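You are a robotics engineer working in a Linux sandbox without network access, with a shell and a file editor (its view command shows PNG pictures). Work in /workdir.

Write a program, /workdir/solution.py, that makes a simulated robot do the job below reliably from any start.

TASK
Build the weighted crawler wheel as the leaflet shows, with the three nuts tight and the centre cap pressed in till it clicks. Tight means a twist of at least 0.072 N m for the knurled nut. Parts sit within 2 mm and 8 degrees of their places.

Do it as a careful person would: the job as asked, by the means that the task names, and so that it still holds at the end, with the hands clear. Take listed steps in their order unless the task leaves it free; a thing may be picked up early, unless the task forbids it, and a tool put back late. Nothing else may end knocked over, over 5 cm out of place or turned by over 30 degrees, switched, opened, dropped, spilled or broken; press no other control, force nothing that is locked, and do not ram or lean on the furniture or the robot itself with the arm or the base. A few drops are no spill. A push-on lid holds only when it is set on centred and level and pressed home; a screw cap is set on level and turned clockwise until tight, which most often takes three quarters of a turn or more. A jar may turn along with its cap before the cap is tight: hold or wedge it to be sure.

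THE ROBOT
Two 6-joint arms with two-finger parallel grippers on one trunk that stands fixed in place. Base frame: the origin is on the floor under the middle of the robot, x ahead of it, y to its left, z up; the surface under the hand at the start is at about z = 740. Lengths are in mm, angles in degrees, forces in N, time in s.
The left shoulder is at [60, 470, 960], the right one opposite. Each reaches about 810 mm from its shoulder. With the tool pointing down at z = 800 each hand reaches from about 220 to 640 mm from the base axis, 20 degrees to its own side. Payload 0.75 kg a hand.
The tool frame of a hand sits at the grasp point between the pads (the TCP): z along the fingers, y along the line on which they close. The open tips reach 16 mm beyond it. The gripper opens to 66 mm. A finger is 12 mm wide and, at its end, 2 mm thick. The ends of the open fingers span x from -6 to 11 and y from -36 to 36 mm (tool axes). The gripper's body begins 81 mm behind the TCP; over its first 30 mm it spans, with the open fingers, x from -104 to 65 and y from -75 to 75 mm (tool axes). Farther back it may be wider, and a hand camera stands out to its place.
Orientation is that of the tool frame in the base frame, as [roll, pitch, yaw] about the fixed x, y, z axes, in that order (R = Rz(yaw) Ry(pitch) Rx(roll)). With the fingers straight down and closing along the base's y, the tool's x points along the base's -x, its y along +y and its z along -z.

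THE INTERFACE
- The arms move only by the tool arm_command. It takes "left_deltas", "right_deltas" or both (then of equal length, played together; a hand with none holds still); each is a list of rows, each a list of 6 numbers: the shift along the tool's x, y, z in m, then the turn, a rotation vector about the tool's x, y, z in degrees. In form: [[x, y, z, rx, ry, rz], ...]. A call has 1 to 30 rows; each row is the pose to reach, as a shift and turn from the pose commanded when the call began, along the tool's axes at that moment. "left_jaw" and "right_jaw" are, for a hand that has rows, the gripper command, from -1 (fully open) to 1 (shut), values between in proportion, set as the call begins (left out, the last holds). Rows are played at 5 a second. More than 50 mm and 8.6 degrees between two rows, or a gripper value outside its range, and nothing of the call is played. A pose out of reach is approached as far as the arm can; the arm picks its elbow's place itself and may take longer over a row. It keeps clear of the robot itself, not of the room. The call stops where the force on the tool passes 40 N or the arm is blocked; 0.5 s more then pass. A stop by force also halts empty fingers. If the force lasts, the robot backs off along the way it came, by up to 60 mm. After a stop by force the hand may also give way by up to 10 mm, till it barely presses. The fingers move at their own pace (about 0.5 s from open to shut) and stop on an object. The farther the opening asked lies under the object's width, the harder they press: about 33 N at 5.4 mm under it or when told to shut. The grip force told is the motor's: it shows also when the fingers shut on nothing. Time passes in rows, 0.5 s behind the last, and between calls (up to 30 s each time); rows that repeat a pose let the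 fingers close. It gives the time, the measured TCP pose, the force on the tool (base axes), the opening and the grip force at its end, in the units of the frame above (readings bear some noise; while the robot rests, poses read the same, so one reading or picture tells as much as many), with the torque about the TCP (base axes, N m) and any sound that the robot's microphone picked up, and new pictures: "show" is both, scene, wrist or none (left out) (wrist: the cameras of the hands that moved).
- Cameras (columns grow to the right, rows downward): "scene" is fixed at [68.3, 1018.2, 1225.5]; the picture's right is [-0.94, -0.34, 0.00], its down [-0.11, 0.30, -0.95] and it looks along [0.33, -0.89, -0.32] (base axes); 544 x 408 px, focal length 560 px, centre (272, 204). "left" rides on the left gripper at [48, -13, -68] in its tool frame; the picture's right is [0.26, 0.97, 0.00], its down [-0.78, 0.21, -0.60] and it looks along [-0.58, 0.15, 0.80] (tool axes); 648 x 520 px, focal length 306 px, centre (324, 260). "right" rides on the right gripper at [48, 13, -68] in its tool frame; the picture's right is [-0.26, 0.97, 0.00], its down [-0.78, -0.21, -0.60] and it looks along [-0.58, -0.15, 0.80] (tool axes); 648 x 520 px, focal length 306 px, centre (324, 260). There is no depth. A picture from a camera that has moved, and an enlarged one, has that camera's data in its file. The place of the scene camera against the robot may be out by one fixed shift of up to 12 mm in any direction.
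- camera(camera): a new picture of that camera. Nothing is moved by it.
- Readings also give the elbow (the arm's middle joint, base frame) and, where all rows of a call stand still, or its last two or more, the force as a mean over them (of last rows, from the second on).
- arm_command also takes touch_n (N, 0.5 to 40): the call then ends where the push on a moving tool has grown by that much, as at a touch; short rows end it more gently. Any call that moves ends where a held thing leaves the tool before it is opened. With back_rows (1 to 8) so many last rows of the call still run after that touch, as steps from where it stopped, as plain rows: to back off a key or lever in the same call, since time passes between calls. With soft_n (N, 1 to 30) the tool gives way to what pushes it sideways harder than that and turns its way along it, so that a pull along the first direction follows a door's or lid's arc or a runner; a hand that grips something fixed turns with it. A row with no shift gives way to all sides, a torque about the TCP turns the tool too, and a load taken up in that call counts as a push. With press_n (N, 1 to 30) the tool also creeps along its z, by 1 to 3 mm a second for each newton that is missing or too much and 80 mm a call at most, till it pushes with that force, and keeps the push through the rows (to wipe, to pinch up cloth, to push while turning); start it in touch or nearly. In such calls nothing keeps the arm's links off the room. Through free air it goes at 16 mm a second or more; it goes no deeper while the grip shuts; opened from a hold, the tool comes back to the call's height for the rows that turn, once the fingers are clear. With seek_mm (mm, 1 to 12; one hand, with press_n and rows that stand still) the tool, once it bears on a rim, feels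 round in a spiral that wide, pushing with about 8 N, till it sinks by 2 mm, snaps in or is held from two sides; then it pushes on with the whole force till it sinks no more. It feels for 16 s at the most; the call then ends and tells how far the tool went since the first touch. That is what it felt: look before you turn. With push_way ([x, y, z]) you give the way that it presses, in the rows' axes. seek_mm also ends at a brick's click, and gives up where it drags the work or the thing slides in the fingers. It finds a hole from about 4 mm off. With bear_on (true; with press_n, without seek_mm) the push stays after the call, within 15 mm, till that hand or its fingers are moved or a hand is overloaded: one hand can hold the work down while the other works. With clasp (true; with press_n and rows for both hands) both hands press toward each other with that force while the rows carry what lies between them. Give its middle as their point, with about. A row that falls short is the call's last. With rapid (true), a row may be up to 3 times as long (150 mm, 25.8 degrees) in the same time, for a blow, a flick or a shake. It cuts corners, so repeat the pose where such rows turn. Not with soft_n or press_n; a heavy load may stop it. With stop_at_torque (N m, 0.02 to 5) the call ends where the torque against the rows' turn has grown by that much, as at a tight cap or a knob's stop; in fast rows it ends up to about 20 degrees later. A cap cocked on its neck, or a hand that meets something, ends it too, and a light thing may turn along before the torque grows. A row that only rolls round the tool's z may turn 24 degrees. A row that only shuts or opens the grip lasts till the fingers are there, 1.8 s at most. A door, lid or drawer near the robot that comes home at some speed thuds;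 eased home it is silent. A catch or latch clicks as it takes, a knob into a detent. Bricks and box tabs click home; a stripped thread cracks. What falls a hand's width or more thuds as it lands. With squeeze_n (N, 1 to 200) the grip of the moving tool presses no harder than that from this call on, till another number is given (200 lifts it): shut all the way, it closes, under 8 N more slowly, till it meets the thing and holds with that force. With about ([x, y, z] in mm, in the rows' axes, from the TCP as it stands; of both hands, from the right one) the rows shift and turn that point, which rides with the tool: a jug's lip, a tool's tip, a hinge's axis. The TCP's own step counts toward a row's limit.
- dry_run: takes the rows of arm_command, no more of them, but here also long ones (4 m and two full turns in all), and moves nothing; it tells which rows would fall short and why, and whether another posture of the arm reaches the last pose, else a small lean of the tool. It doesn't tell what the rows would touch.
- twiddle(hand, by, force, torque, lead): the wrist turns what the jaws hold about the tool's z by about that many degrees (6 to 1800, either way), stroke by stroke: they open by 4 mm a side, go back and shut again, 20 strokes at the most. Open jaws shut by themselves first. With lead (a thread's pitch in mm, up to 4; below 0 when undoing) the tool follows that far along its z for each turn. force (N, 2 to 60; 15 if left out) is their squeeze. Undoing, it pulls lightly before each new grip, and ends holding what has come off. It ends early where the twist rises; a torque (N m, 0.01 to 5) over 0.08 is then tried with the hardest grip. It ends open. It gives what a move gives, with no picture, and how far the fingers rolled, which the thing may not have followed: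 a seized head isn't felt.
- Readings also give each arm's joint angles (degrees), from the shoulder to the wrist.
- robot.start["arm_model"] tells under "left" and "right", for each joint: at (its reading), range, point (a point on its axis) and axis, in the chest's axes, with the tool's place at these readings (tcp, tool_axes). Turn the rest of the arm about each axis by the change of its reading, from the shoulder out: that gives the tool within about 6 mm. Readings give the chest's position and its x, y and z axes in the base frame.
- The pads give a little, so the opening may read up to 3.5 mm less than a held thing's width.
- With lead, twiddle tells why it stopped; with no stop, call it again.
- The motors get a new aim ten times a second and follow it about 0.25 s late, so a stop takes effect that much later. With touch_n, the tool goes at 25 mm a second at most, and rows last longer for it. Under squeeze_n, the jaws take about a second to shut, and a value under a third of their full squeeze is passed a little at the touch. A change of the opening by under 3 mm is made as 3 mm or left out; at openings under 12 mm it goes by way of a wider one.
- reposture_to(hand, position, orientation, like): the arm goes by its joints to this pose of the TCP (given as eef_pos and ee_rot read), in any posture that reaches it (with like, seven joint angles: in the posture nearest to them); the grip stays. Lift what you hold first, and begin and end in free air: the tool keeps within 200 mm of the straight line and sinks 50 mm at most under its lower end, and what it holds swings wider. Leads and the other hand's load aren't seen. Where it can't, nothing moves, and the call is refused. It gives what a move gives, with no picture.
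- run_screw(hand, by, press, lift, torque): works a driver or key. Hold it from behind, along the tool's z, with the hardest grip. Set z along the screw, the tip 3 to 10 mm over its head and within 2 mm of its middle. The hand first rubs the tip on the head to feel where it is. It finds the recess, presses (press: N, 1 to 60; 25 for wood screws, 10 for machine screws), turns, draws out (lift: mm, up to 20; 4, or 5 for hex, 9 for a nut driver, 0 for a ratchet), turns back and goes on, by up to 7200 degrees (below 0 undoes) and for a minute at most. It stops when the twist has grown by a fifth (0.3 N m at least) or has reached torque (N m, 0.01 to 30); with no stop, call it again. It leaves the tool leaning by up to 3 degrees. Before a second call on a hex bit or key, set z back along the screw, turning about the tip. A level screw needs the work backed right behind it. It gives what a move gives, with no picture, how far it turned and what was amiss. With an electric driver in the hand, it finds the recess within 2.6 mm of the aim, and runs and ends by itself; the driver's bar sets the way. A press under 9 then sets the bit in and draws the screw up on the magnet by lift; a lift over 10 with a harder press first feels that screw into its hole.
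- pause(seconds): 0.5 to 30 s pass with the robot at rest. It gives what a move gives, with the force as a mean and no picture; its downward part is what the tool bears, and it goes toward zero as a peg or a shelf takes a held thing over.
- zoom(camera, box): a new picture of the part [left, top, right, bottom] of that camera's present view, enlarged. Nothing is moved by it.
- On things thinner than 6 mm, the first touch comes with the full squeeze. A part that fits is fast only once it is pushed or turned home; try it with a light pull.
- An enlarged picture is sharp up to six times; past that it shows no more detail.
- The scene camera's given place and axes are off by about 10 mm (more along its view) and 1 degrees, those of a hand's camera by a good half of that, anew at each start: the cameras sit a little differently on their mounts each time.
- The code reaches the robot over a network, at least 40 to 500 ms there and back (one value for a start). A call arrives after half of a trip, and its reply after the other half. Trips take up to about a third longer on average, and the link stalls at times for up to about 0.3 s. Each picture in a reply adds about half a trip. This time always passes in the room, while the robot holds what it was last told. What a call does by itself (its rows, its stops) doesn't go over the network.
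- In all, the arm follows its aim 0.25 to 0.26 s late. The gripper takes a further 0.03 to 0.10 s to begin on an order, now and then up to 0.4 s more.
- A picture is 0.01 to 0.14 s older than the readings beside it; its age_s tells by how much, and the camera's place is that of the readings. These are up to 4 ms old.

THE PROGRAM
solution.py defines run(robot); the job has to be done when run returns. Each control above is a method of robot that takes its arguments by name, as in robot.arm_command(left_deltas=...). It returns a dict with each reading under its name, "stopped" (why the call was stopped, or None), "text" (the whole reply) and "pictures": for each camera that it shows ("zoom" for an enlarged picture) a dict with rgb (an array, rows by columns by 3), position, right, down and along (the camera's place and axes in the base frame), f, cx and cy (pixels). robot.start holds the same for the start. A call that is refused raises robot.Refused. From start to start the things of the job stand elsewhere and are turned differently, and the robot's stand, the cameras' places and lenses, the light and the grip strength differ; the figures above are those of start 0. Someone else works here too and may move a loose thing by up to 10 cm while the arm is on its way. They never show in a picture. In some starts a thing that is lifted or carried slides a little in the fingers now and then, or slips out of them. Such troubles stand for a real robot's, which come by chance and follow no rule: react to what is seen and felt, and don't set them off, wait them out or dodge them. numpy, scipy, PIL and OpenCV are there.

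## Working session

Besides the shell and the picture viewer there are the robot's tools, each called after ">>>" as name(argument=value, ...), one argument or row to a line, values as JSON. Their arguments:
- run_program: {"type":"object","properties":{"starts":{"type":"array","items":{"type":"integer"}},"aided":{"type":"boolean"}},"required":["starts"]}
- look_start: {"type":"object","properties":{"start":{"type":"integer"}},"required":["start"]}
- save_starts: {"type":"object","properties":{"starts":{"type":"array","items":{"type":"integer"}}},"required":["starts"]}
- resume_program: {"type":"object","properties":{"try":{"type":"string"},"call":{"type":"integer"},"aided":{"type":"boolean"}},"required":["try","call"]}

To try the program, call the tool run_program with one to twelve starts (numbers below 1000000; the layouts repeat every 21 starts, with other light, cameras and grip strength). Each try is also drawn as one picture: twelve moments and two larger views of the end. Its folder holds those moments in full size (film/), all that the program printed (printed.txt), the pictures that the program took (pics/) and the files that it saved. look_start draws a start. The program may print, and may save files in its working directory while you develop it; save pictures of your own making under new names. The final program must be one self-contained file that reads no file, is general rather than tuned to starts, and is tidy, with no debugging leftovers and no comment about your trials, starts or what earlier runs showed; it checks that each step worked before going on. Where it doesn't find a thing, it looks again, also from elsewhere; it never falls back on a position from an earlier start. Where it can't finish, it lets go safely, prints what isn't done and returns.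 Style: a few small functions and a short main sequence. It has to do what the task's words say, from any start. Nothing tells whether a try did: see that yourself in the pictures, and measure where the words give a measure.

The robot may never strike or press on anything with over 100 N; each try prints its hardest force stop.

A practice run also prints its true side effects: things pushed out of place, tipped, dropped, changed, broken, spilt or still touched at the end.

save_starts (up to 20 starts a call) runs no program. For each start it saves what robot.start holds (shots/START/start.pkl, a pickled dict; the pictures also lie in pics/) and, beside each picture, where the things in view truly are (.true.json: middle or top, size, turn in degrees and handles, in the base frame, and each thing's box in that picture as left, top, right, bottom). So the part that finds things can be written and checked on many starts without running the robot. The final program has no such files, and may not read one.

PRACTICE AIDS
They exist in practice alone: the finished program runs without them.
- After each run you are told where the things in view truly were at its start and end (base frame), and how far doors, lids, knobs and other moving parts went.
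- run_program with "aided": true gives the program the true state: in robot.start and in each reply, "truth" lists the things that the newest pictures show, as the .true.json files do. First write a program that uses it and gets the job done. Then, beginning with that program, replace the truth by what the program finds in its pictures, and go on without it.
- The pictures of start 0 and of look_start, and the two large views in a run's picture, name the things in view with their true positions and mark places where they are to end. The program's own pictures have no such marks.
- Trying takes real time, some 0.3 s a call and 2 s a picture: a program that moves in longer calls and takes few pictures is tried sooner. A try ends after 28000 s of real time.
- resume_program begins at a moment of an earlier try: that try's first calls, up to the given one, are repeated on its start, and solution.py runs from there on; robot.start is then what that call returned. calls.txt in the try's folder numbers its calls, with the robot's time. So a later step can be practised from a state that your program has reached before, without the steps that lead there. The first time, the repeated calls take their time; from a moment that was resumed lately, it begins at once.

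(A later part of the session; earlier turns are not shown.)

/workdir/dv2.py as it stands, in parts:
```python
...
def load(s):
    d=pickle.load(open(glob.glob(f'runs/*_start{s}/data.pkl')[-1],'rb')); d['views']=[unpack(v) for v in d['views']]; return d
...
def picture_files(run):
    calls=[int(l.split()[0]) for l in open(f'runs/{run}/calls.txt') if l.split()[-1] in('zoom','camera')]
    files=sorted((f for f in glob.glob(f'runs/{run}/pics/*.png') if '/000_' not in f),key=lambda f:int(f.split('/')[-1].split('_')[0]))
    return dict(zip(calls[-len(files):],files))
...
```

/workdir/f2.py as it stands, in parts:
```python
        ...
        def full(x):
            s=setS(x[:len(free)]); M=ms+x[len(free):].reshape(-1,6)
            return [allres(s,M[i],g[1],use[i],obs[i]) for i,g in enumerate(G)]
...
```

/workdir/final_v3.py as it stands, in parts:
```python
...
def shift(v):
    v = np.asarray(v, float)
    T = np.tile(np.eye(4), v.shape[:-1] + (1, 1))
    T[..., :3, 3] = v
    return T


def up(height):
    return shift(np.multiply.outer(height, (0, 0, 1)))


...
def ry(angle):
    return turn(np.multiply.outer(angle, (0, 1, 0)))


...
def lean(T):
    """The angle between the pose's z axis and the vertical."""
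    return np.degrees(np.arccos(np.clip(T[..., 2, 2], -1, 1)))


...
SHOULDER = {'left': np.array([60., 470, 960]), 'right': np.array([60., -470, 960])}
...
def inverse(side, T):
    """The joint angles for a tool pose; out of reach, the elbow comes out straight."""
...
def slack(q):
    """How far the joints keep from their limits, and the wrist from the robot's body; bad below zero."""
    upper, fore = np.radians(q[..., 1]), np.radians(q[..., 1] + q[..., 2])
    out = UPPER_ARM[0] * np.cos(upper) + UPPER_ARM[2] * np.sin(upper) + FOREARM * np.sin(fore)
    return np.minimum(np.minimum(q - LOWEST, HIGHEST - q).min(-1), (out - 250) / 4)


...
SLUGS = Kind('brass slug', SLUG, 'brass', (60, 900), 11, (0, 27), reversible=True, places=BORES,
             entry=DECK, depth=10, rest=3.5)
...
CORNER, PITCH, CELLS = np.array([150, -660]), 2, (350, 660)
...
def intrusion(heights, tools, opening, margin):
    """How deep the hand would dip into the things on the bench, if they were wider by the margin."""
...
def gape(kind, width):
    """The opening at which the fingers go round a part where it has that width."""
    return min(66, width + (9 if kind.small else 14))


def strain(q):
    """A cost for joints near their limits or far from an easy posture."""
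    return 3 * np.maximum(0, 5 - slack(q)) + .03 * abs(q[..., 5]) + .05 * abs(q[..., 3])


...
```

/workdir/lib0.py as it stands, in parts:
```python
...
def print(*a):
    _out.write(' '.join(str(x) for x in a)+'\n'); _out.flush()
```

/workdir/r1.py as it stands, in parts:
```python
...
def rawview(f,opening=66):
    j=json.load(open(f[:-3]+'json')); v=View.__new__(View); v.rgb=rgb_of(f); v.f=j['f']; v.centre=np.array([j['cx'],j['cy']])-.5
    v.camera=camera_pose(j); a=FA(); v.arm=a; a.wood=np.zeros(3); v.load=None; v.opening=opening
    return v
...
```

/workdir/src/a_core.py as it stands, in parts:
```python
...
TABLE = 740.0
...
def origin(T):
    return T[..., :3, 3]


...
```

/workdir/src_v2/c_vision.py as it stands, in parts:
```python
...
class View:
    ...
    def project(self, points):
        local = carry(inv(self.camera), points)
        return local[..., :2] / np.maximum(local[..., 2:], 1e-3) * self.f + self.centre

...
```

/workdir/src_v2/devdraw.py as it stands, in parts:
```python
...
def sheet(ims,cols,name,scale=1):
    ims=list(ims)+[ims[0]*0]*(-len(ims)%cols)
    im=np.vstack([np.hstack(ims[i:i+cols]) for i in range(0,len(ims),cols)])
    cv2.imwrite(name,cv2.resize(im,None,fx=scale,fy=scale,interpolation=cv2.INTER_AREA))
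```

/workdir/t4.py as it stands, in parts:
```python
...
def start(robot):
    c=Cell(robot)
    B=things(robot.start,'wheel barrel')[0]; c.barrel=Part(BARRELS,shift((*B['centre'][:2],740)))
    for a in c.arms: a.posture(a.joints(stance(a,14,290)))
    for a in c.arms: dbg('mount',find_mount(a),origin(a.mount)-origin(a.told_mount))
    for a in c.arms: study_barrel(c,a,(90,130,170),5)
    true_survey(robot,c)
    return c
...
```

```bash
cd /workdir && cat src/b_shapes.py; sed -n 1,140p src/a_core.py
```

```text
# ---------------------------------------------------------------- the shapes of the parts and the hand

def arc(radius, z, centre=(0, 0, 0), start=0, stop=360):
    """Points on a level arc and their tangents."""
    count = int(4 + (10 + 2.2 * radius) * (stop - start) / 360)
    a = start + (stop - start) * (np.arange(count) + .5) / count
    return np.c_[polar(radius, a, z) + centre, polar(1, a + 90)]


def segment(a, b, count=None):
    a, b = np.array(a, float), np.array(b, float)
    count = count or int(3 + norm(b - a) / 1.8)
    return np.c_[np.linspace(a, b, count + 2)[1:-1], np.tile((b - a) / norm(b - a), (count, 1))]


def hexagon(flats, z):
    return [segment(polar(flats / 3**.5, a, z), polar(flats / 3**.5, a + 60, z)) for a in range(0, 360, 60)]


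def tube(radius, bottom, top, bore=0.0, at=(0, 0, 0)):
    return np.array([at[0], at[1], bore, radius, bottom, top])


def behind_tube(points, eye, solid, margin):
    """Which points a tube, grown by the margin, hides from the eye."""
    bore, radius, bottom, top = solid[2:] + margin * np.array([-1, 1, -1, 1])
    ray, off = eye - points, points[:, :2] - solid[:2]
    ends = np.sort(np.clip((np.array([[bottom], [top]]) - points[:, 2]) / (ray[:, 2] + 1e-9), 0, 1), 0)
    nearest = np.clip(-(off * ray[:, :2]).sum(1) / (ray[:, :2]**2).sum(1), *ends)
    away = [norm(off + t[:, None] * ray[:, :2], axis=1) for t in (nearest, *ends)]
    return (ends[1] > ends[0]) & (away[0] < radius) & (np.maximum(away[1], away[2]) > bore)


class Shape:
    """Edges to look for, tubes whose outlines count as edges too, and cores that only hide things."""

    def __init__(self, edges, tubes=(), cores=()):
        self.fixed, self.tubes, self.cores = np.vstack(edges), list(tubes), list(tubes) + list(cores)
        self.radius = norm(self.fixed[:, :2], axis=1).max()
        self.height = self.fixed[:, 2].max()
        self.middle = np.array([0, 0, self.height / 2])
        self.pieces = [np.vstack([arc(r, z, (x, y, 0))[::3, :3] for z in ends]) for x, y, _, r, *ends in self.cores]
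        self.skin = np.vstack(self.pieces or [0])

    def hides(self, points, eye, margin):
        hidden = np.zeros(len(points), bool)
        for solid in self.cores:
            hidden |= behind_tube(points, eye, solid, margin)
        return hidden

    def edges(self, eye):
        """The points and tangents that an eye, given in the shape's own frame, can see."""
        found = [self.fixed]
        for x, y, _, radius, bottom, top in self.tubes:
            toward = eye[:2] - (x, y)
            half = np.degrees(np.arccos(min(1, radius / norm(toward))))
            found += [segment(polar(radius, a, bottom) + (x, y, 0), polar(radius, a, top) + (x, y, 0))
                      for a in heading(toward) + np.array([half, -half]) if half > 35]
        found = np.vstack(found)
        return found[~self.hides(found[:, :3], eye, -.06)]


STUDS = polar(23, np.arange(0, 360, 120))
BORES = polar(17.5, np.arange(30, 390, 60))
DECK, FACE_TOP, RING_TOP, STUD_TIP = 25.8, 39.8, 45.6, 51.0
STUD_TUBES = [t for s in STUDS for t in (tube(1.8, DECK, 42, at=s), tube(2, 43, 49, at=s))]
STUD_TIPS = [arc(1.1, STUD_TIP, s) for s in STUDS]

BARREL = Shape([arc(27.27, DECK), *hexagon(12.85, DECK), *[arc(6, DECK, b) for b in BORES], *STUD_TIPS],
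               STUD_TUBES, [tube(27.27, 0, DECK)])
HUB = Shape([*hexagon(12, .4), *hexagon(12, 25.4), *hexagon(11.5, 0), *hexagon(11.5, 25.8),
             arc(2.15, 0), arc(2.15, 25.8),
             *[segment(polar(6.93, a, 0), polar(6.93, a, 25.8), 10) for a in range(0, 360, 60)]],
            [], [tube(6.05, .4, 25.4), tube(5.8, 0, 25.8)])
SLUG = Shape([arc(5.5, .8), arc(5.5, 30.2), arc(4.7, 31), arc(4.7, 0)], [tube(5.5, .8, 30.2)], [tube(4.7, 0, 31)])
WINDOWS = [edge for a in range(0, 360, 60) for edge in (
    arc(19, 14, start=a + 9, stop=a + 51), segment(polar(9, a + 19.5, 14), polar(19, a + 9, 14)),
    segment(polar(9, a + 40.5, 14), polar(19, a + 51, 14)))]
FACE = Shape([arc(27.3, 14), arc(27.3, 0), arc(4.9, 14), *[arc(2.5, 14, s) for s in STUDS], *WINDOWS],
             [tube(27.3, 0, 14)])
TYRE = Shape([arc(28.4, 38), arc(28.4, 1.5), arc(60.8, 32.7), arc(60.2, 4.6)], [],
             [tube(60.2, 4.6, 32.7, 28.7), tube(50, 1.5, 38, 28.4)])
RING = Shape([*[arc(r, z) for r in (30.9, 18.7) for z in (0, 5.8)], *[arc(2.55, 5.8, s) for s in STUDS]],
             [tube(30.9, 0, 5.8, 18.7)])
NUT = Shape([arc(5.9, 2), arc(5.9, 11), arc(5.3, 0), arc(3, 0), arc(2.2, 11)], [tube(6.5, 2, 11)], [tube(5.3, 0, 2)])
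KNURLS = Shape([segment(polar(6.5, a, 3), polar(6.5, a, 10), 4) for a in range(0, 360, 15)], [], NUT.tubes)
CAP = Shape([arc(7.9, 6), arc(7.9, 20), arc(5.95, 22), arc(4.45, .9), arc(3.5, 0), arc(4.45, 6)],
            [tube(7.9, 6, 20), tube(4.45, .9, 6)], [tube(5.95, 20, 22), tube(3.5, 0, .9)])


def crown(shape, T):
    """The upper edges of a shape at the pose T."""
    top = shape.fixed[shape.fixed[:, 2] > shape.height - 5.5]
    return np.c_[carry(T, top[:, :3]), top[:, 3:] @ T[:3, :3].T]


FACED = Shape([crown(FACE, up(DECK)), *STUD_TIPS], STUD_TUBES)
RINGED = Shape([crown(RING, up(FACE_TOP)), FACED.fixed], STUD_TUBES)

TIP = np.array([3.75, 0, 16.2])
FINGER = np.array([[(8.66, 0, 16.2), (8.66, 1.87, 16.2), (-1.16, 1.87, 16.2), (-1.16, 0, 16.2)],
                   [(15.8, 3.55, -20), (15.8, 17.95, -20), (-14.23, 17.95, -20), (-14.23, 3.55, -20)],
                   [(21, 4, -37), (21, 28, -37), (-21, 28, -37), (-21, 4, -37)],
                   [(20, 4, -52), (20, 33, -52), (-25, 33, -52), (-25, 4, -52)],
                   [(8, 4, -81), (8, 33, -81), (-25, 33, -81), (-25, 4, -81)]])
FINGER_FACES = [ConvexHull(FINGER[k:k + 2].reshape(-1, 3)).equations for k in range(4)]


def behind_fingers(points, eye, opening, margin):
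    """Which points the fingers hide from the eye; all in the tool's frame."""
    hidden = np.zeros(len(points), bool)
    for sign, faces in product((1, -1), FINGER_FACES):
        a, b = ((p * (1, sign, 1) - (0, opening / 2, 0)) @ faces[:, :3].T + faces[:, 3] - margin for p in (points, eye))
        t = a / (a - b + 1e-9)
        enter, leave = np.where(a > 0, np.where(b > 0, 2, t), 0).max(1), np.where((a <= 0) & (b > 0), t, 1).min(1)
        hidden |= enter < leave
    return hidden


def off_fingers(points, opening):
    """About how far the nearest of some points, in the tool's frame, keeps from the fingers."""
    points = np.where((0, 1, 0), abs(points) - opening / 2, points)
    return np.min([(points @ faces[:, :3].T + faces[:, 3]).max(-1) for faces in FINGER_FACES], (0, -1))


def finger_outline(opening, eye):
    """The edges of the two fingertips that stand out against the background."""
    edges = []
    for sign in (1, -1):
        tip, root = (FINGER[:2] + (0, opening / 2, 0)) * (1, sign, 1)
        edges.append(segment(tip[1], root[1]))
        if sign * eye[1] < opening / 2 - 3:
            edges += [segment(tip[0], tip[3]), segment(tip[3], root[3])]
    return Shape(edges)


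def block(xs, ys, zs):
    return grid(xs, ys, zs).T


FINGER_SKIN = np.array([[np.interp(-z, -FINGER[:, 0, 2], FINGER[:, k, axis]) for axis in range(3)]
                        for z in (16.2, 13, 9, 4, -2, -10, -20, -37, -52, -81) for k in range(4)]).reshape(-1, 4, 3)
FINGER_SKIN = np.concatenate([FINGER_SKIN, (FINGER_SKIN[:, :2] + FINGER_SKIN[:, :1:-1]) / 2], 1).reshape(-1, 3)
BODY_SKIN = np.vstack([block((-32, 3, 38), np.linspace(-78, 78, 9), (-81, -115)),
                       block((38, 52, 65), (-28, -14, 0, 14, 28), (-61, -85)),
                       block((-55, -72, -89, -106), (-34, -17, 0, 17, 34), (-103, -130)),
                       block((-35, 0, 35), (-35, 0, 35), (-150, -200))])


def hand_skin(opening):
    """Points all over the hand, in the tool's frame."""
    finger = FINGER_SKIN + (0, opening / 2, 0)
    return np.vstack([finger, finger * (1, -1, 1), BODY_SKIN])
"""Builds the weighted crawler wheel with two soft arms and their hand cameras.

Lengths are in mm and angles in degrees. A pose is a 4 x 4 matrix; most helpers also take stacks of them.
"""
from contextlib import suppress
from copy import copy
from itertools import chain, islice, product

import cv2
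import numpy as np
from numpy.lib.stride_tricks import sliding_window_view
from numpy.linalg import inv, norm
from scipy.optimize import least_squares
from scipy.spatial import ConvexHull
from scipy.spatial.transform import Rotation

TABLE = 740.0
BOARD = 747.0
CRUISE = 803.0
BENCH_MIDDLE = np.array([530, 0, TABLE])
SITE = np.array([335, 0, TABLE])  # where the wheel is built
STAND_FRONT, STAND_TOP = 200, 835.0
BACK, LEAFLET_SLOPE = 620, 1.15  # paper beyond x = BACK is the leaflet on its easel


class Trouble(Exception):
    """A step did not work out."""


FAULTS = Trouble, ValueError, IndexError, cv2.error  # a picture that shows nothing of use ends in one of the last three


# ---------------------------------------------------------------- geometry

def shift(v):
    v = np.asarray(v, float)
    T = np.tile(np.eye(4), v.shape[:-1] + (1, 1))
    T[..., :3, 3] = v
    return T


def up(height):
    return shift(np.multiply.outer(height, (0, 0, 1)))


def turn(v):
    """The pose of a rotation vector."""
    v = np.asarray(v, float)
    T = shift(0 * v)
    T[..., :3, :3] = Rotation.from_rotvec(v.reshape(-1, 3), degrees=True).as_matrix().reshape(v.shape + (3,))
    return T


def rx(angle):
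    return turn(np.multiply.outer(angle, (1, 0, 0)))


def ry(angle):
    return turn(np.multiply.outer(angle, (0, 1, 0)))


def rz(angle):
    return turn(np.multiply.outer(angle, (0, 0, 1)))


def rotvec(T):
    return Rotation.from_matrix(T[..., :3, :3]).as_rotvec(degrees=True)


def origin(T):
    return T[..., :3, 3]


def carry(T, points):
    return np.asarray(points, float) @ np.swapaxes(T[..., :3, :3], -1, -2) + origin(T)[..., None, :]


def nudge(step, about):
    """A shift by step[:3] and a turn by step[3:] round the point `about`."""
    return shift(about + step[..., :3]) @ turn(step[..., 3:]) @ shift(-about)


def heading(v):
    return np.degrees(np.arctan2(v[..., 1], v[..., 0]))


def lean(T):
    """The angle between the pose's z axis and the vertical."""
    return np.degrees(np.arccos(np.clip(T[..., 2, 2], -1, 1)))


def polar(radius, angle, z=0.0):
    a = np.radians(angle)
    return np.stack(np.broadcast_arrays(radius * np.cos(a), radius * np.sin(a), z), -1)


def grid(*axes):
    """Every combination of the values, as one array for each axis."""
    return np.array(list(product(*axes)), float).T


# ---------------------------------------------------------------- the arms

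SHOULDER = {'left': np.array([60., 470, 960]), 'right': np.array([60., -470, 960])}
UPPER_ARM, FOREARM, HAND = (59.55, 0, 300), 300, 199.7
LOWEST = np.array([-170, -60, 37, -140, 12, -168])
HIGHEST = np.array([170, 66.5, 160, 140, 120, 168])
STIFFNESS = np.array([250, 265, 250, 140, 150, 20])  # N m a radian


def forward(side, q):
    a = np.moveaxis(q, -1, 0)
    return (shift(SHOULDER[side]) @ rz(a[0]) @ ry(a[1]) @ shift(UPPER_ARM) @ ry(a[2]) @ up(FOREARM)
            @ rz(a[3]) @ ry(a[4]) @ rz(a[5]) @ up(HAND))


def inverse(side, T):
    """The joint angles for a tool pose; out of reach, the elbow comes out straight."""
    wrist = origin(T) - HAND * T[..., :3, 2] - SHOULDER[side]
    out, high, upper = norm(wrist[..., :2], axis=-1), wrist[..., 2], norm(UPPER_ARM)
    far = np.hypot(out, high)
    elbow = np.arctan2(out, high) - np.arccos(np.clip((upper**2 + far**2 - FOREARM**2) / (2 * upper * far), -1, 1))
    fore = np.degrees(np.arctan2(out - upper * np.sin(elbow), high - upper * np.cos(elbow)))
    shoulder = np.degrees(elbow - np.arctan2(UPPER_ARM[0], UPPER_ARM[2]))
    W = ry(-fore) @ rz(-heading(wrist)) @ T
    return np.stack([heading(wrist), shoulder, fore - shoulder, heading(W[..., :2, 2]), lean(W),
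                     heading(W[..., 2, :2] * (-1, 1))], -1)


def slack(q):
    """How far the joints keep from their limits, and the wrist from the robot's body; bad below zero."""
    upper, fore = np.radians(q[..., 1]), np.radians(q[..., 1] + q[..., 2])
    out = UPPER_ARM[0] * np.cos(upper) + UPPER_ARM[2] * np.sin(upper) + FOREARM * np.sin(fore)
    return np.minimum(np.minimum(q - LOWEST, HIGHEST - q).min(-1), (out - 250) / 4)


def sag(q):
    """How far gravity pulls each joint past its command."""
    a = np.radians(np.moveaxis(q, -1, 0))
    sin, cos = np.sin(a), np.cos(a)
```

```bash
cd /workdir && cat src/c_vision.py | sed -n 1,175p; cat r1.py; cat w2.py; grep -l "668.0, -61" -r runs/*/printed.txt 2>/dev/null | head; ls -d runs/*_start* | awk -F start '{ if ($2 % 21 == 6) print $0 }'
```

```text
# ---------------------------------------------------------------- measuring in pictures

FREE = np.array([20., 20, 20, 30, 30, 30])
RESTING = np.array([20., 20, 6, 30, 30, 30])
UPRIGHT = np.array([20., 20, 2, .7, .7, 30])


class View:
    """What a hand camera sees, or would see, at some joint readings."""

    def __init__(self, arm, q, rgb=None, f=306, cx=324, cy=260):
        self.rgb, self.f, self.centre = rgb, f, np.array([cx, cy]) - .5
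        self.arm, self.q, self.opening, self.tool = arm, q, arm.opening, arm.true(q)
        self.camera = self.tool @ arm.mount
        self.load = arm.load and (arm.load.shape, arm.load.grip)

    def project(self, points):
        local = carry(inv(self.camera), points)
        return local[..., :2] / np.maximum(local[..., 2:], 1e-3) * self.f + self.centre

    def plane(self, corner, pitch):
        """The homography to the picture from a level grid with its first point at the corner."""
        lens = np.c_[self.f * np.eye(3, 2), (*self.centre, 1)]
        return lens @ (inv(self.camera) @ shift(corner))[:3, (0, 1, 3)] * (pitch, pitch, 1)

    def hides(self, points, margin=.6):
        """Which points lie outside the picture, behind a finger or behind what the fingers hold."""
        hidden = (abs(self.project(points) - (323.5, 259.5)) > (320, 256)).any(1)
        points, eye = carry(inv(self.tool), points), origin(self.arm.mount)
        if self.opening is not None:
            hidden |= behind_fingers(points, eye, self.opening, margin)
        if self.load:
            shape, grip = self.load
            hidden |= shape.hides(carry(inv(grip), points), carry(inv(grip), [eye])[0], margin)
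        return hidden

    def outline(self, shape, T):
        """The visible edge points of a shape: in space, in the picture, and their normals there."""
        edges = shape.edges(origin(inv(T) @ self.camera))
        points = carry(T, edges[:, :3])
        seen = ~self.hides(points)
        points, at = points[seen], self.project(points[seen])
        along = self.project(points + .01 * edges[seen, 3:] @ T[:3, :3].T) - at
        return points, at, along[:, ::-1] * (1, -1) / (norm(along, axis=1, keepdims=True) + 1e-12)

    def nearest_edges(self, at, normal, span):
        """The offset along each normal to the best edge nearby, and how clear that edge is (0 to 1)."""
        steps = np.arange(-span - 1.5, span + 1.6, .5)
        spots = at[:, None] + steps[:, None] * normal[:, None]
        along = normal[:, None, ::-1] * (1, -1)
        image = self.rgb.astype(np.float32)
        profile = np.mean([cv2.remap(image, np.float32(spots + k * along), None, cv2.INTER_LINEAR,
                                     borderMode=cv2.BORDER_REPLICATE) for k in np.linspace(-2.4, 2.4, 5)], 0)
        profile = cv2.GaussianBlur(profile, (7, 1), 1.4)
        slope = norm(profile[:, 2:] - profile[:, :-2], axis=2)
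        peak = (slope[:, 1:-1] >= slope[:, :-2]) & (slope[:, 1:-1] > slope[:, 2:])
        contrast = peak * slope[:, 1:-1] / (profile[:, 2:-2].mean(2) + 25)
        best = np.argmax(np.sqrt(contrast) * np.exp(-.5 * (steps[2:-2] / span)**2), 1)
        rows = np.arange(len(at))
        a, b, c = (slope[rows, best + k] for k in range(3))
        offset = steps[best + 2] + np.clip(.25 * (a - c) / np.minimum(a - 2 * b + c, -1e-6), -.5, .5)
        return offset, np.clip((contrast[rows, best] - .02) / .05, 0, 1)


def refine(sights, T, doubt=FREE, spans=(10, 7, 5, 3, 2, 2), prior=None):
    """Fit the pose T to the edges in the (view, shape) pairs; `doubt` is how far it may be from the prior.

    Gives the pose and the share of the edge points that found a clear edge."""
    prior, middle = T if prior is None else prior, sights[0][1].middle[None]
    for span in spans:
        centre, slopes, offsets, weights = carry(T, middle)[0], [], [], []
        for view, shape in sights:
            points, at, normal = view.outline(shape, T)
            if len(points) < 8:
                return T, 0.0
            offset, weight = view.nearest_edges(at, normal, span)
            nudged = carry(nudge(.01 * np.eye(6), centre), points)
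            slopes.append(((view.project(nudged) - at) * normal).sum(2).T / .01)
            offsets.append(offset)
            weights.append(weight)
        J, offset, weight = np.vstack(slopes), np.concatenate(offsets), np.concatenate(weights)
        gone = np.r_[centre - carry(prior, middle)[0], rotvec(T @ inv(prior))]
        step, scale = np.zeros(6), max(.6, span / 4)
        for _ in range(5):
            w = weight / (1 + ((J @ step - offset) / scale)**2) * 30 / (len(offset) * scale**2)
            step = np.linalg.solve(J.T * w @ J + np.diag(doubt**-2.), J.T * w @ offset - gone / doubt**2)
        T = nudge(step, centre) @ T
    return T, float(np.mean(weight * np.exp(-.5 * ((J @ step - offset) / 1.2)**2)))


def candidates(view, shape, poses, reach):
    """Slide each pose on the level by up to `reach` mm to where its edges match the picture best; best first."""
    centre = carry(poses[0], shape.fixed[:, :3]).mean(0)
    per_mm = view.f / norm(centre - origin(view.camera))
    size = np.hypot(shape.radius, shape.height / 2) + 3
    fine = min(per_mm * 1.5, 12 / size**.55)
    half, wide = int(1.3 * size * fine) + 4, int((1.3 * size + reach) * fine) + 4
    plane = view.plane(centre - (wide / fine, wide / fine, 0), 1 / fine)
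    image = cv2.GaussianBlur(np.log(view.rgb.astype(np.float32) + 20), (0, 0), max(.5, .5 * per_mm / fine))
    image = cv2.warpPerspective(image, plane, (2 * wide + 1,) * 2, flags=cv2.INTER_LINEAR | cv2.WARP_INVERSE_MAP,
                                borderMode=cv2.BORDER_REPLICATE)
    gx, gy = cv2.Sobel(image, -1, 1, 0) / 8, cv2.Sobel(image, -1, 0, 1) / 8
    field = np.dstack([(gx * gx - gy * gy).sum(2), 2 * (gx * gy).sum(2)])
    field = cv2.GaussianBlur(field / ((gx * gx + gy * gy).sum(2)[..., None] + .05**2), (0, 0), .7)
    found = []
    for T in poses:
        _, at, normal = view.outline(shape, T)
        if len(at) >= 8:
            spots, ahead = cv2.perspectiveTransform(np.array([at, at + normal[:, ::-1] * (1, -1)]), inv(plane))
            u, v = np.clip(np.round(spots).astype(int) + half - wide, 0, 2 * half).T
            template = np.zeros((2 * half + 1, 2 * half + 1, 2), np.float32)
            np.add.at(template, (v, u), polar(-1, 2 * heading(ahead - spots))[:, :2] / (len(u) + 10))
            _, score, _, where = cv2.minMaxLoc(cv2.matchTemplate(field, template, cv2.TM_CCORR))
            found.append((score, shift((*np.add(where, half - wide) / fine, 0)) @ T))
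    return [T for _, T in sorted(found, key=lambda pair: -pair[0])] or [poses[0]]


def snap(arm, point=None, width=None):
    """A picture from the hand; with a point, enlarged so that it spans about `width` mm there."""
    if point is None:
        picture = arm.robot.camera(camera=arm.side)['pictures'][arm.side]
    else:
        local = carry(inv(arm.pose @ arm.mount), [point])[0]
        half = np.array([324, 260]) * np.clip(306 * width / local[2] / 520, 1 / 5, 1)
        at = np.clip(local[:2] / local[2] * 306 + (324, 260), half, (648, 520) - half)
        picture = arm.robot.zoom(camera=arm.side, box=np.r_[at - half, at + half].tolist())['pictures']['zoom']
    q = inverse(arm.side, camera_pose(picture) @ inv(arm.told_mount))
    return View(arm, q, *(picture[key] for key in ('rgb', 'f', 'cx', 'cy')))


def locate(view, shape, poses, reach, doubt=FREE):
    """The best fit of a shape near the given poses, and its score."""
    fits = [refine([(view, shape)], T, doubt) for T in candidates(view, shape, poses, reach)[:4]]
    return max(fits, key=lambda fit: fit[1])


def find_mount(arm):
    """Learn where the camera really sits on the hand, from the fingers at three openings."""
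    views, fits = {}, []
    for opening in (15, 40, 66):
        arm.jaws(opening)
        views[arm.opening] = view = snap(arm, origin(arm.pose @ up(5)), 110)
        view.camera, view.opening = arm.told_mount, None
    for start in grid((-5, 5), (-5, 5), (-6, 6)).T:
        sights = [(view, finger_outline(opening, origin(arm.told_mount) - start)) for opening, view in views.items()]
        fits.append(refine(sights, shift(start), np.array([9, 9, 9, .4, .4, .4]), (45, 30, 20, 12, 6, 3, 2), np.eye(4)))
    fingers, score = max(fits, key=lambda fit: fit[1])
    arm.mount = inv(fingers) @ arm.told_mount
    return score
# offline helpers for tidy runs (no views.pkl): rebuild views from pics + json
exec(open('dv2.py').read())
class FA: pass
def rawview(f,opening=66):
    j=json.load(open(f[:-3]+'json')); v=View.__new__(View); v.rgb=rgb_of(f); v.f=j['f']; v.centre=np.array([j['cx'],j['cy']])-.5
    v.camera=camera_pose(j); a=FA(); v.arm=a; a.wood=np.zeros(3); v.load=None; v.opening=opening
    return v
NOM={'left':shift((47.5,-12.6,-67.4))@turn((-31.16,-24,72.41)),'right':shift((47.5,12.6,-67.4))@turn((-25.7,-33.39,100.78))}
def sideview(f,side=None,opening=66):
    v=rawview(f,opening); side=side or ('left' if 'left' in f else 'right'); v.arm.mount=NOM[side]; v.arm.side=side; v.tool=v.camera@inv(NOM[side]); return v
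def hit(v,z=TABLE):
    c=origin(v.camera); r=v.camera[:3,:3]@np.r_[(np.array([323.5,259.5])-v.centre)/v.f,1]; return c+r*(z-c[2])/r[2]
exec(open('r1.py').read())
import sys
run,a,b=sys.argv[1],int(sys.argv[2]),int(sys.argv[3])
F=picture_files(run); T={int(l.split()[0]):float(l.split()[1]) for l in open(f'runs/{run}/calls.txt')}
ims=[]
for n,f in F.items():
    if not a<=n<=b or 'zoom' not in f: continue
    v=rawview(f); h=hit(v,TABLE+40)
    if norm(h[:2]-SITE[:2])>130 or v.f/norm(origin(v.camera)-h)>9: continue
    # top view, base axes: x up, y left; 200 mm wide about the site
    H=v.plane(np.array([335-70,-60,TABLE+45.6]),1)
    im=cv2.warpPerspective((255*(v.rgb/255.)**.7).astype(np.uint8)[...,::-1],H[:,(1,0,2)],(170,140),flags=cv2.INTER_LINEAR|cv2.WARP_INVERSE_MAP)[::-1,::-1].copy()
    cv2.putText(im,'%d %.0fs'%(n,T[n]),(2,12),0,.42,(0,255,0),1); cv2.circle(im,(109,69),2,(0,255,255),-1); ims.append(im)
print(len(ims)); sheet(ims,9,'v/a.png')
runs/010_start27
runs/015_start27
runs/035_start132
runs/041_start1056
```

```bash
cd /workdir && cat > x1.py <<'E'
from final_v3 import *
for side in SHOULDER:
  for err in (0,):
    kind=SLUGS
    pose=shift((668,-61,740))
    tools=pose@kind.grips
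    q=inverse(side,tools)
    ok=(kind.spans==11)&(tools[:,2,2]<-.55)&(abs(tools[:,2,1])<.3)
    s=np.minimum(slack(q),slack(inverse(side,up(45)@tools)))
    f=np.flatnonzero(ok&(s>0))
    print(side,len(f))
    for k in f[np.argsort(kind.costs[f])][:12]:
        print(kind.costs[k],round(lean(tools[k]@ry(180))),q[k].round(),s[k].round(1), tools[k][:3,2].round(2))
E
python x1.py; sed -n 1,400p runs/041_start1056/calls.txt | cut -c1-150 | sed -n '250,300p'
```

```text
left 0
right 15
74.0 50 [ 35.  66.  47. -13.  17.  16.] 0.1 [ 0.66  0.38 -0.64]
74.0 50 [  35.   66.   50.  -15.   15. -162.] 0.7 [ 0.66  0.38 -0.64]
75.0 55 [ 31.  66.  51.  53.  15. -61.] 0.4 [ 0.58  0.58 -0.57]
86.0 50 [ 35.  66.  48. -14.  17.  16.] 0.6 [ 0.66  0.38 -0.64]
86.0 50 [  35.   65.   50.  -15.   15. -162.] 1.2 [ 0.66  0.38 -0.64]
86.0 50 [ 31.  66.  48.  35.  19. 138.] 0.2 [ 0.54  0.54 -0.64]
87.0 55 [ 31.  66.  52.  54.  15. -62.] 0.8 [ 0.58  0.58 -0.57]
98.0 50 [ 31.  66.  47.  32.  21. -40.] 0.1 [ 0.54  0.54 -0.64]
98.0 50 [ 35.  65.  49. -14.  16.  16.] 1.0 [ 0.66  0.38 -0.64]
98.0 50 [  35.   65.   51.  -16.   15. -162.] 1.6 [ 0.66  0.38 -0.64]
98.0 50 [ 31.  66.  49.  35.  19. 137.] 0.7 [ 0.54  0.54 -0.64]
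99.0 55 [ 31.  65.  52.  55.  14. -63.] 1.3 [ 0.58  0.58 -0.57]
250 488.6 s arm_command
251 490.6 s arm_command
252 492.2 s arm_command
253 494.7 s arm_command
254 496.7 s arm_command
255 496.8 s zoom
256 500.1 s arm_command
257 501.5 s arm_command
258 503.7 s arm_command
259 505.8 s arm_command
260 505.9 s zoom
261 508.1 s arm_command
262 509.9 s arm_command
263 511.5 s arm_command
264 514.1 s arm_command
265 520.6 s arm_command
266 520.7 s zoom
267 520.8 s zoom
268 523.2 s arm_command
269 525.6 s arm_command
270 527.3 s arm_command
271 528.6 s arm_command
272 530.6 s arm_command
273 532.0 s arm_command
274 532.1 s zoom
275 538.7 s arm_command
276 538.8 s zoom
277 541.0 s arm_command
278 542.9 s arm_command
279 544.5 s arm_command
280 547.1 s arm_command
281 550.0 s arm_command
282 550.1 s zoom
283 550.2 s zoom
284 552.6 s arm_command
285 555.0 s arm_command
286 556.7 s arm_command
287 558.1 s arm_command
288 560.1 s arm_command
289 561.5 s arm_command
290 561.6 s zoom
291 564.9 s arm_command
292 564.9 s zoom
293 567.1 s arm_command
294 568.9 s arm_command
295 570.5 s arm_command
296 572.9 s arm_command
297 577.6 s arm_command
298 577.7 s zoom
299 577.9 s zoom
300 580.4 s arm_command
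```

View /workdir/runs/041_start1056/film.png

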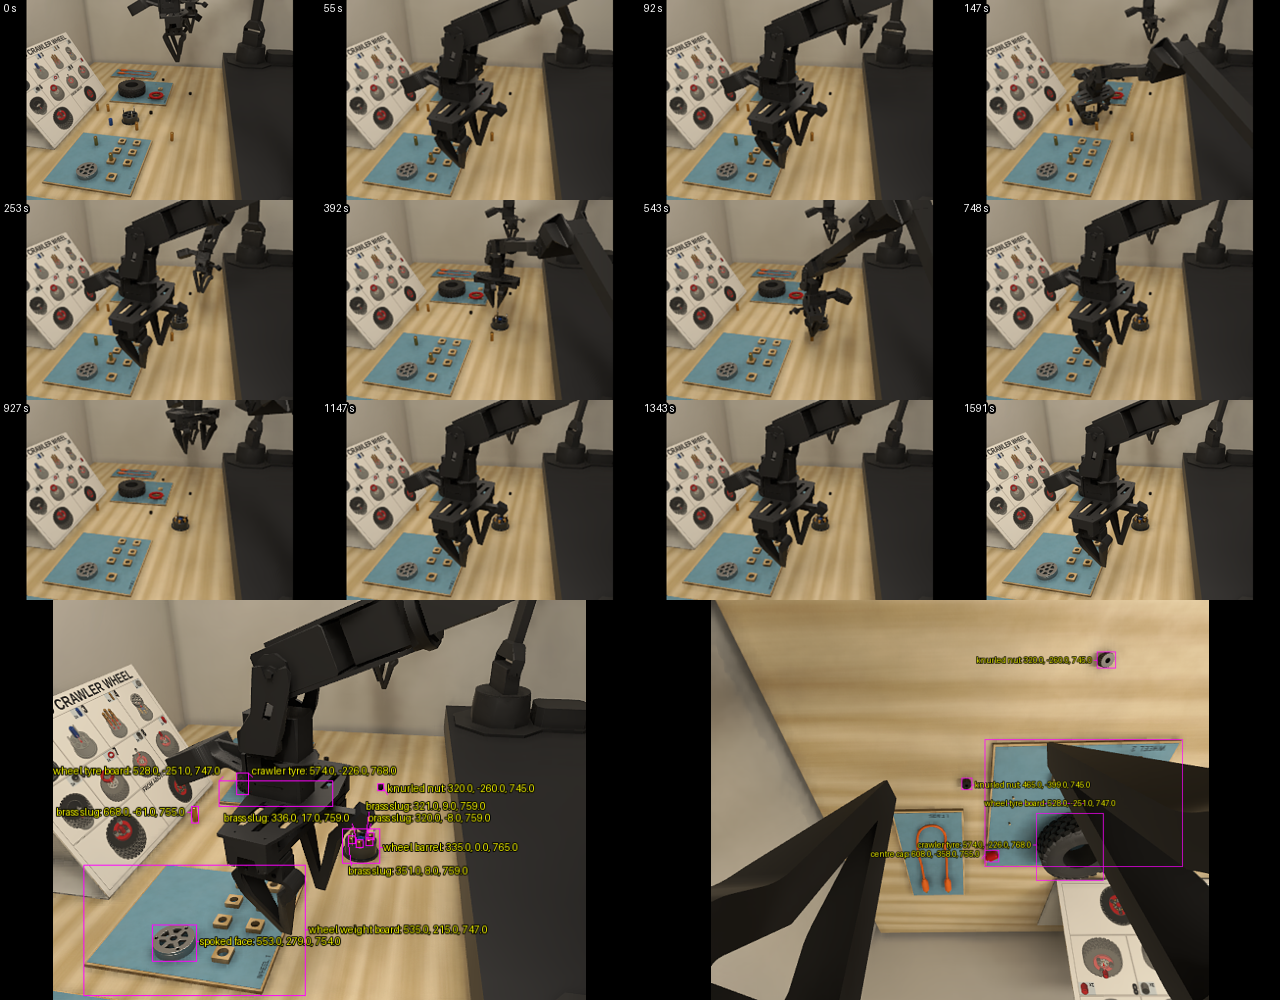

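```bash
cd /workdir && cat > x1.py <<'E'
from final_v3 import *
H=np.full(CELLS,TABLE,np.float32)
def feas(kind,pose,lim,side='right'):
    tools=pose@kind.grips
    q=inverse(side,tools)
    ok=(kind.spans==kind.width)&(tools[:,2,2]<lim)&(abs(tools[:,2,1])<.3)
    s=np.minimum(slack(q),slack(inverse(side,up(45)@tools)))
    f=np.flatnonzero(ok&(s>0))
    c=kind.costs[f]+strain(q[f])+150*intrusion(H,tools[f],gape(kind,kind.width),2)
    return f,c,q,s,tools
for x,y in ((668,-61),(676,-55),(684,-49),(692,-43),(700,-37)):
  for lim in (-.55,-.4,-.3,-.1):
    f,c,q,s,tools=feas(SLUGS,shift((x,y,740)),lim)
    g=f[c<700]
    if len(g):
        k=f[np.argmin(c)]; b=g[np.argmax(s[g])]
        print(x,y,lim,len(f),len(g),c.min().round(),round(lean(tools[k]@ry(180))),q[k].round(),s[k].round(1),'| best slack',s[b].round(1),round(lean(tools[b]@ry(180))),q[b].round())
    else: print(x,y,lim,len(f),'none')
E
python x1.py; grep -n "grip for brass" runs/035_start132/printed.txt | cut -c1-200; sed -n 140,300p src/a_core.py
```

```text
668 -61 -0.55 15 15 90.0 50 [ 35.  66.  47. -13.  17.  16.] 0.1 | best slack 1.6 50 [  35.   65.   51.  -16.   15. -162.]
668 -61 -0.4 27 20 90.0 50 [ 35.  66.  47. -13.  17.  16.] 0.1 | best slack 1.6 50 [  35.   65.   51.  -16.   15. -162.]
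668 -61 -0.3 28 20 90.0 50 [ 35.  66.  47. -13.  17.  16.] 0.1 | best slack 1.6 50 [  35.   65.   51.  -16.   15. -162.]
668 -61 -0.1 28 20 90.0 50 [ 35.  66.  47. -13.  17.  16.] 0.1 | best slack 1.6 50 [  35.   65.   51.  -16.   15. -162.]
676 -55 -0.55 0 none
676 -55 -0.4 0 none
676 -55 -0.3 0 none
676 -55 -0.1 0 none
684 -49 -0.55 0 none
684 -49 -0.4 0 none
684 -49 -0.3 0 none
684 -49 -0.1 0 none
692 -43 -0.55 0 none
692 -43 -0.4 0 none
692 -43 -0.3 0 none
692 -43 -0.1 0 none
700 -37 -0.55 0 none
700 -37 -0.4 0 none
700 -37 -0.3 0 none
700 -37 -0.1 0 none
    sin, cos = np.sin(a), np.cos(a)
    fore_sin, fore_cos = np.sin(a[1] + a[2]), np.cos(a[1] + a[2])
    tool = fore_sin * cos[4] + fore_cos * cos[3] * sin[4]
    return np.stack([0 * tool, .88 * (sin[1] + .2 * cos[1]) + .53 * fore_sin + .21 * tool, .56 * fore_sin,
                     -.41 * fore_sin * sin[3] * sin[4],
                     .37 * (fore_sin * cos[3] * cos[4] + fore_cos * sin[4]), 0 * tool], -1)


def friction(q):
    """How far each joint trails its command when it moves."""
    return (.03, .14, .18, .14, .2, .13) + abs(sag(q)) * (0, .6, .45, 0, .3, 0)


def pointing(side, point, tilt=0.0, sway=0.0, spin=0.0):
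    """The tool at a point, pointing down but for a tilt away from the shoulder and a sway sideways."""
    point = np.asarray(point, float)
    return shift(point) @ rz(heading(point - SHOULDER[side])) @ ry(180 - np.asarray(tilt)) @ rx(sway) @ rz(spin)


def camera_pose(picture):
    T = shift(picture['position'])
    u, _, v = np.linalg.svd(np.array([picture['right'], picture['down'], picture['along']]).T)
    T[:3, :3] = u @ v
    return T


class Arm:
    """One arm: its readings, its last command, and what the cameras have taught about its errors."""

    def __init__(self, robot, side):
        self.robot, self.side = robot, side
        self.error, self.wood = np.zeros(12), np.zeros(3)
        self.note(robot.start)
        self.aim = self.q
        self.told_mount = self.mount = inv(forward(side, self.q)) @ camera_pose(robot.start['pictures'][side])
        self.load, self.parked, self.unsure, self.snapped, self.pair = None, True, True, False, [self]

    def note(self, reply):
        T = shift(reply[self.side + '_eef_pos'])
        T[:3, :3] = Rotation.from_euler('xyz', reply[self.side + '_ee_rot'], degrees=True).as_matrix()
        self.q, self.opening = inverse(self.side, T), reply[self.side + '_opening']
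        return reply

    def true(self, q, error=None):
        """Where the tool really is at these joint readings."""
        error = self.error if error is None else error
        return forward(self.side, q + error[:6] + error[6:] * sag(q))

    def joints(self, T):
        """The joint readings at which the tool really is at T."""
        q = inverse(self.side, T) - self.error[:6]
        return q - self.error[6:] * sag(q)

    @property
    def pose(self):
        return self.true(self.q)

    def call(self, control, aim, **options):
        """Move by one of the robot's controls. A stop sets the commands of both arms to about where they are."""
        try:
            reply = control(**options)
        except self.robot.Refused as refusal:
            raise Trouble(f'a move of the {self.side} arm was refused ({refusal})') from refusal
        self.aim, self.snapped = aim, self.snapped or 'snap' in reply['text']
        for arm in self.pair:
            arm.note(reply)
            if reply['stopped']:
                arm.aim, arm.unsure = arm.q - sag(arm.q) / 2, True
        return reply

    def posture(self, q):
        """Go by the joints to q, which also makes the command known again."""
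        T = forward(self.side, q - sag(q))
        angles = Rotation.from_matrix(T[:3, :3]).as_euler('xyz', degrees=True)
        self.unsure = bool(self.call(self.robot.reposture_to, q - sag(q), hand=self.side, position=origin(T).tolist(),
                                     orientation=angles.tolist())['stopped'])

    def play(self, aims, opening=None, **options):
        """Send joint commands as rows; gives the last reply. Only a turn against a twist may be stopped."""
        allowed = ('torque', 'left the tool') if 'stop_at_torque' in options else ()
        if opening is not None:
            options[self.side + '_jaw'] = float(np.clip(1 - opening / 33, -1, 1))
        for first in range(0, len(aims), 30):
            batch = np.array(aims[first:first + 30])
            steps = inv(forward(self.side, self.aim)) @ forward(self.side, batch)
            options[self.side + '_deltas'] = np.c_[origin(steps) / 1000, rotvec(steps)].tolist()
            reply = self.call(self.robot.arm_command, batch[-1], **options)
            stop = reply['stopped']
            if stop and not any(why in stop for why in allowed) or 'out of reach' in reply['text']:
                self.unsure = True
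                raise Trouble(f"the {self.side} arm was stopped ({stop or 'out of reach'})")
        return reply

    def between(self, a, b):
        """Rows from one joint command to another, none of them too long."""
        step = inv(forward(self.side, a)) @ forward(self.side, b)
        if norm(origin(step)) < 46 and norm(rotvec(step)) < 7.5:
            return [b]
        return self.between(a, (a + b) / 2) + self.between((a + b) / 2, b)

    def follow(self, way, rest=True, **options):
        """Run through joint readings, leading each joint by its sag and friction; `rest` drops the lead at the end."""
        way = np.vstack([self.q, way])
        aims = list(way[1:] - sag(way[1:]) + friction(way[1:]) * np.clip(np.diff(way, axis=0) / .03, -1, 1))
        aims = [self.aim] + aims + [aims[-1]] * 2 + [way[-1] - sag(way[-1])] * rest
        return self.play([row for a, b in zip(aims, aims[1:]) for row in self.between(a, b)], **options)

    def line(self, *poses, speed=12.0, **options):
        """Go straight from one true pose to the next, by `speed` mm a row."""
        way = [self.pose]
        for T in poses:
            here = way[-1]
            step = np.r_[origin(T) - origin(here), rotvec(T @ inv(here))]
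            count = 1 + int(max(norm(step[:3]) / speed, norm(step[3:]) / 6))
            way += list(nudge(np.linspace(0, step, count + 1)[1:], origin(here)) @ here)
        return self.follow(self.joints(np.array(way[1:])), **options)

    def jaws(self, opening, rows=3, **options):
        return self.play([self.aim] * rows, opening, **options)

    def bear(self, force, wait=0, **options):
        """After `wait` rows, push straight down with the fingertips, each joint bending by its share of the load."""
        tips = forward(self.side, self.q + np.vstack([np.zeros(6), .01 * np.eye(6)])) @ shift(TIP)
        torque = force * np.degrees(tips[0, 2, 3] - tips[1:, 2, 3]) / 10
        aim = self.q - sag(self.q) + np.degrees(torque / STIFFNESS) + friction(self.q) * np.clip(torque / .3, -1, 1)
        return self.play([self.aim] * wait + [*np.linspace(self.aim, aim, 4 + int(force / 2))[1:], aim], **options)

    def roll(self, to):
        """Turn the last joint alone."""
        angles = np.linspace(0, to - self.aim[5], 2 + int(abs(to - self.aim[5]) / 23.5))[1:]
        rows = {self.side + '_deltas': [[0, 0, 0, 0, 0, angle] for angle in angles]}
        self.call(self.robot.arm_command, np.r_[self.aim[:5], to], **rows)

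    def wind(self, by, step, **options):
        """Turn about the middle of the pads, which waist and wrist keep in place; gives why it was stopped, if so."""
        def moved(aims):
            return origin((forward(self.side, aims) - forward(self.side, self.aim)) @ shift(TIP))[:, :2]

        aims = self.aim + np.outer(np.arange(step, by, step), np.eye(6)[5])
        aims[:, (0, 4)] -= moved(aims) @ inv(moved(self.aim + np.eye(6)[[0, 4]]))
        return self.play(aims, **options)['stopped'] or ''
```

```bash
cd /workdir && cat dv2.py | head -30; cat > x2.py <<'E'
exec(open('r1.py').read())
run='041_start1053'
F=picture_files(run); T={int(l.split()[0]):float(l.split()[1]) for l in open(f'runs/{run}/calls.txt')}
ims=[]
for n,f in F.items():
    if T[n]<700: continue
    v=rawview(f)
    p=v.project(np.array([[398,-25,763.]]))[0]
    if not (60<p[0]<590 and 50<p[1]<470): continue
    w=648/v.f*norm(origin(v.camera)-(398,-25,763))
    im=cv2.resize(v.rgb[...,::-1],(216,173)); cv2.putText(im,'%d %.0fs %.0f'%(n,T[n],w),(2,12),0,.42,(0,255,0),1); ims.append(im)
    if len(ims)>=30: break
print(len(ims)); sheet(ims,6,'v/a.png')
E
python x2.py
```

```text
for f in('a_core','b_shapes','c_vision','d_cell','e_survey','f_handle','g_build','h_nuts','devdraw'): exec(open(f'src/{f}.py').read())
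import pickle,glob,time
np.set_printoptions(precision=2,suppress=True,linewidth=200)
def dbg(*a): pass
def show(*a): pass
def nearest_truth(*a): pass
def unpack(d):
    v=View.__new__(View); v.__dict__.update(d); v.load=None; v.arm=type('A',(),dict(mount=d['mount'],side=d['side'])); return v
def load(s):
    d=pickle.load(open(glob.glob(f'runs/*_start{s}/data.pkl')[-1],'rb')); d['views']=[unpack(v) for v in d['views']]; return d
STARTS=[63,65,66,67,68,70,72,75,76,77,78,80]
NAMES={'brass slug':SLUGS,'hex hub':HUBS,'knurled nut':NUTS,'centre cap':CAPS,'spoked face':FACES,'bead ring':RINGS,'crawler tyre':TYRES,'wheel barrel':BARRELS}
import json
def shots(run):
    out=[]; f=open(f'runs/{run}/views.pkl','rb')
    while True:
        try: d=pickle.load(f)
        except EOFError: return out
        out.append(d)
def picture(run,n,name='zoom'):
    return cv2.imread(glob.glob(f'runs/{run}/pics/%03d_{name}.png'%n)[0])[...,::-1].copy()
def picture_files(run):
    calls=[int(l.split()[0]) for l in open(f'runs/{run}/calls.txt') if l.split()[-1] in('zoom','camera')]
    files=sorted((f for f in glob.glob(f'runs/{run}/pics/*.png') if '/000_' not in f),key=lambda f:int(f.split('/')[-1].split('_')[0]))
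    return dict(zip(calls[-len(files):],files))
def rgb_of(f): return cv2.imread(f)[...,::-1].copy()
def view_of(d,files):
    v=unpack(d); v.rgb=rgb_of(files[d['n']]); return v
def overview_of(d,files):
    n=max(k for k,f in files.items() if k<d['n'] and 'zoom' not in f and d['side'] in f); v=unpack(d); v.rgb=rgb_of(files[n]); j=json.load(open(files[n][:-3]+'json'))
30
```

View /workdir/v/a.png

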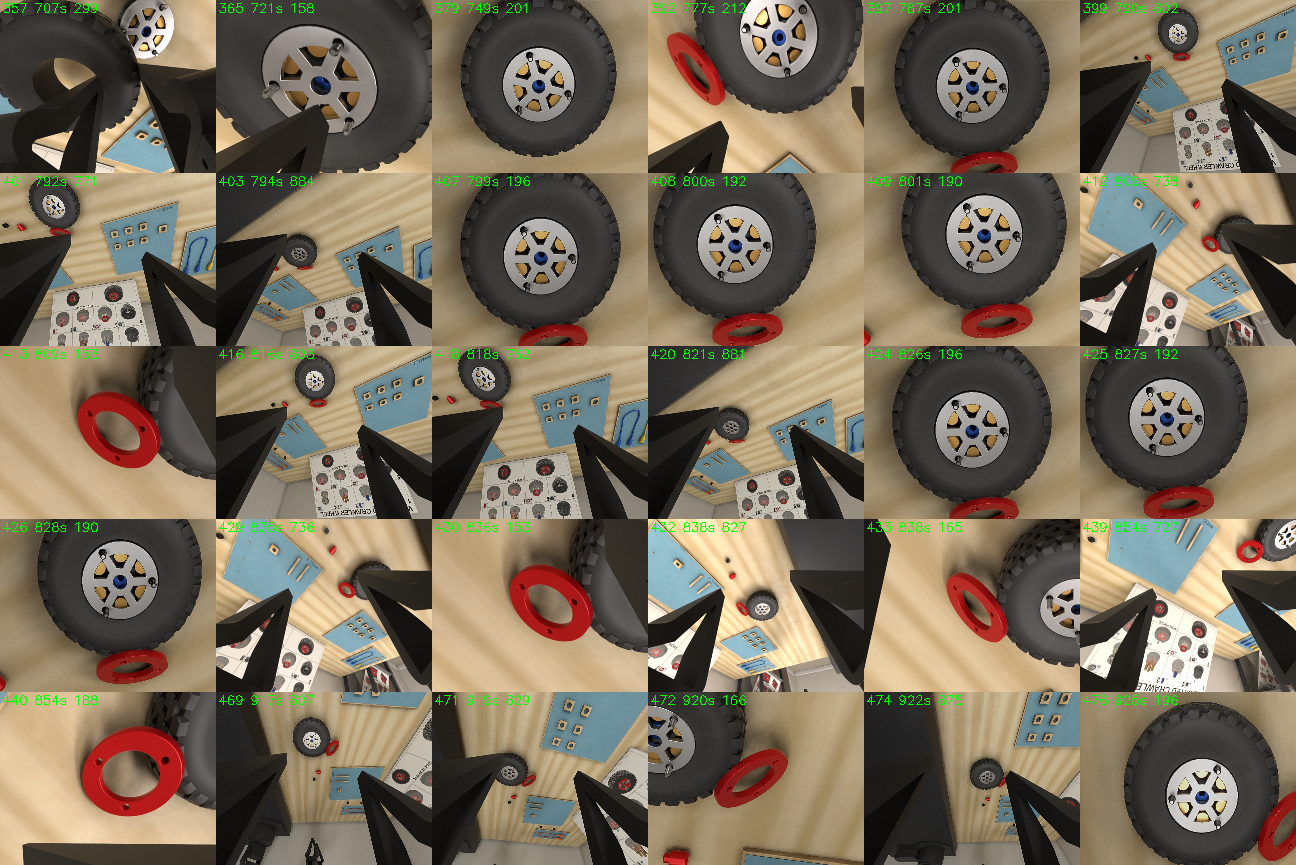

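```bash
cd /workdir; python - <<'E'
import pickle,glob
d=pickle.load(open(glob.glob('shots/*/start.pkl')[0],'rb'))
m=d['arm_model']['right']
for j in (m if isinstance(m,list) else m.get('joints',m)): print({k:j[k] for k in ('at','range')} if isinstance(j,dict) else j)
E
grep -n "grip for" runs/035_start132/printed.txt | cut -c1-170 | head -30; grep -n "HIGHEST\|LOWEST" src/*.py | cut -c1-170
```

```text
at
range
point
axis
slides
tcp
tool_axes
src/a_core.py:106:LOWEST = np.array([-170, -60, 37, -140, 12, -168])
src/a_core.py:107:HIGHEST = np.array([170, 66.5, 160, 140, 120, 168])
src/a_core.py:134:    return np.minimum(np.minimum(q - LOWEST, HIGHEST - q).min(-1), (out - 250) / 4)
src/d_cell.py:169:        arm.posture(np.clip(arm.q, LOWEST, HIGHEST))
src/d_cell.py:173:    arm.follow(np.clip(way, LOWEST - 3, HIGHEST + 2), **options)
```

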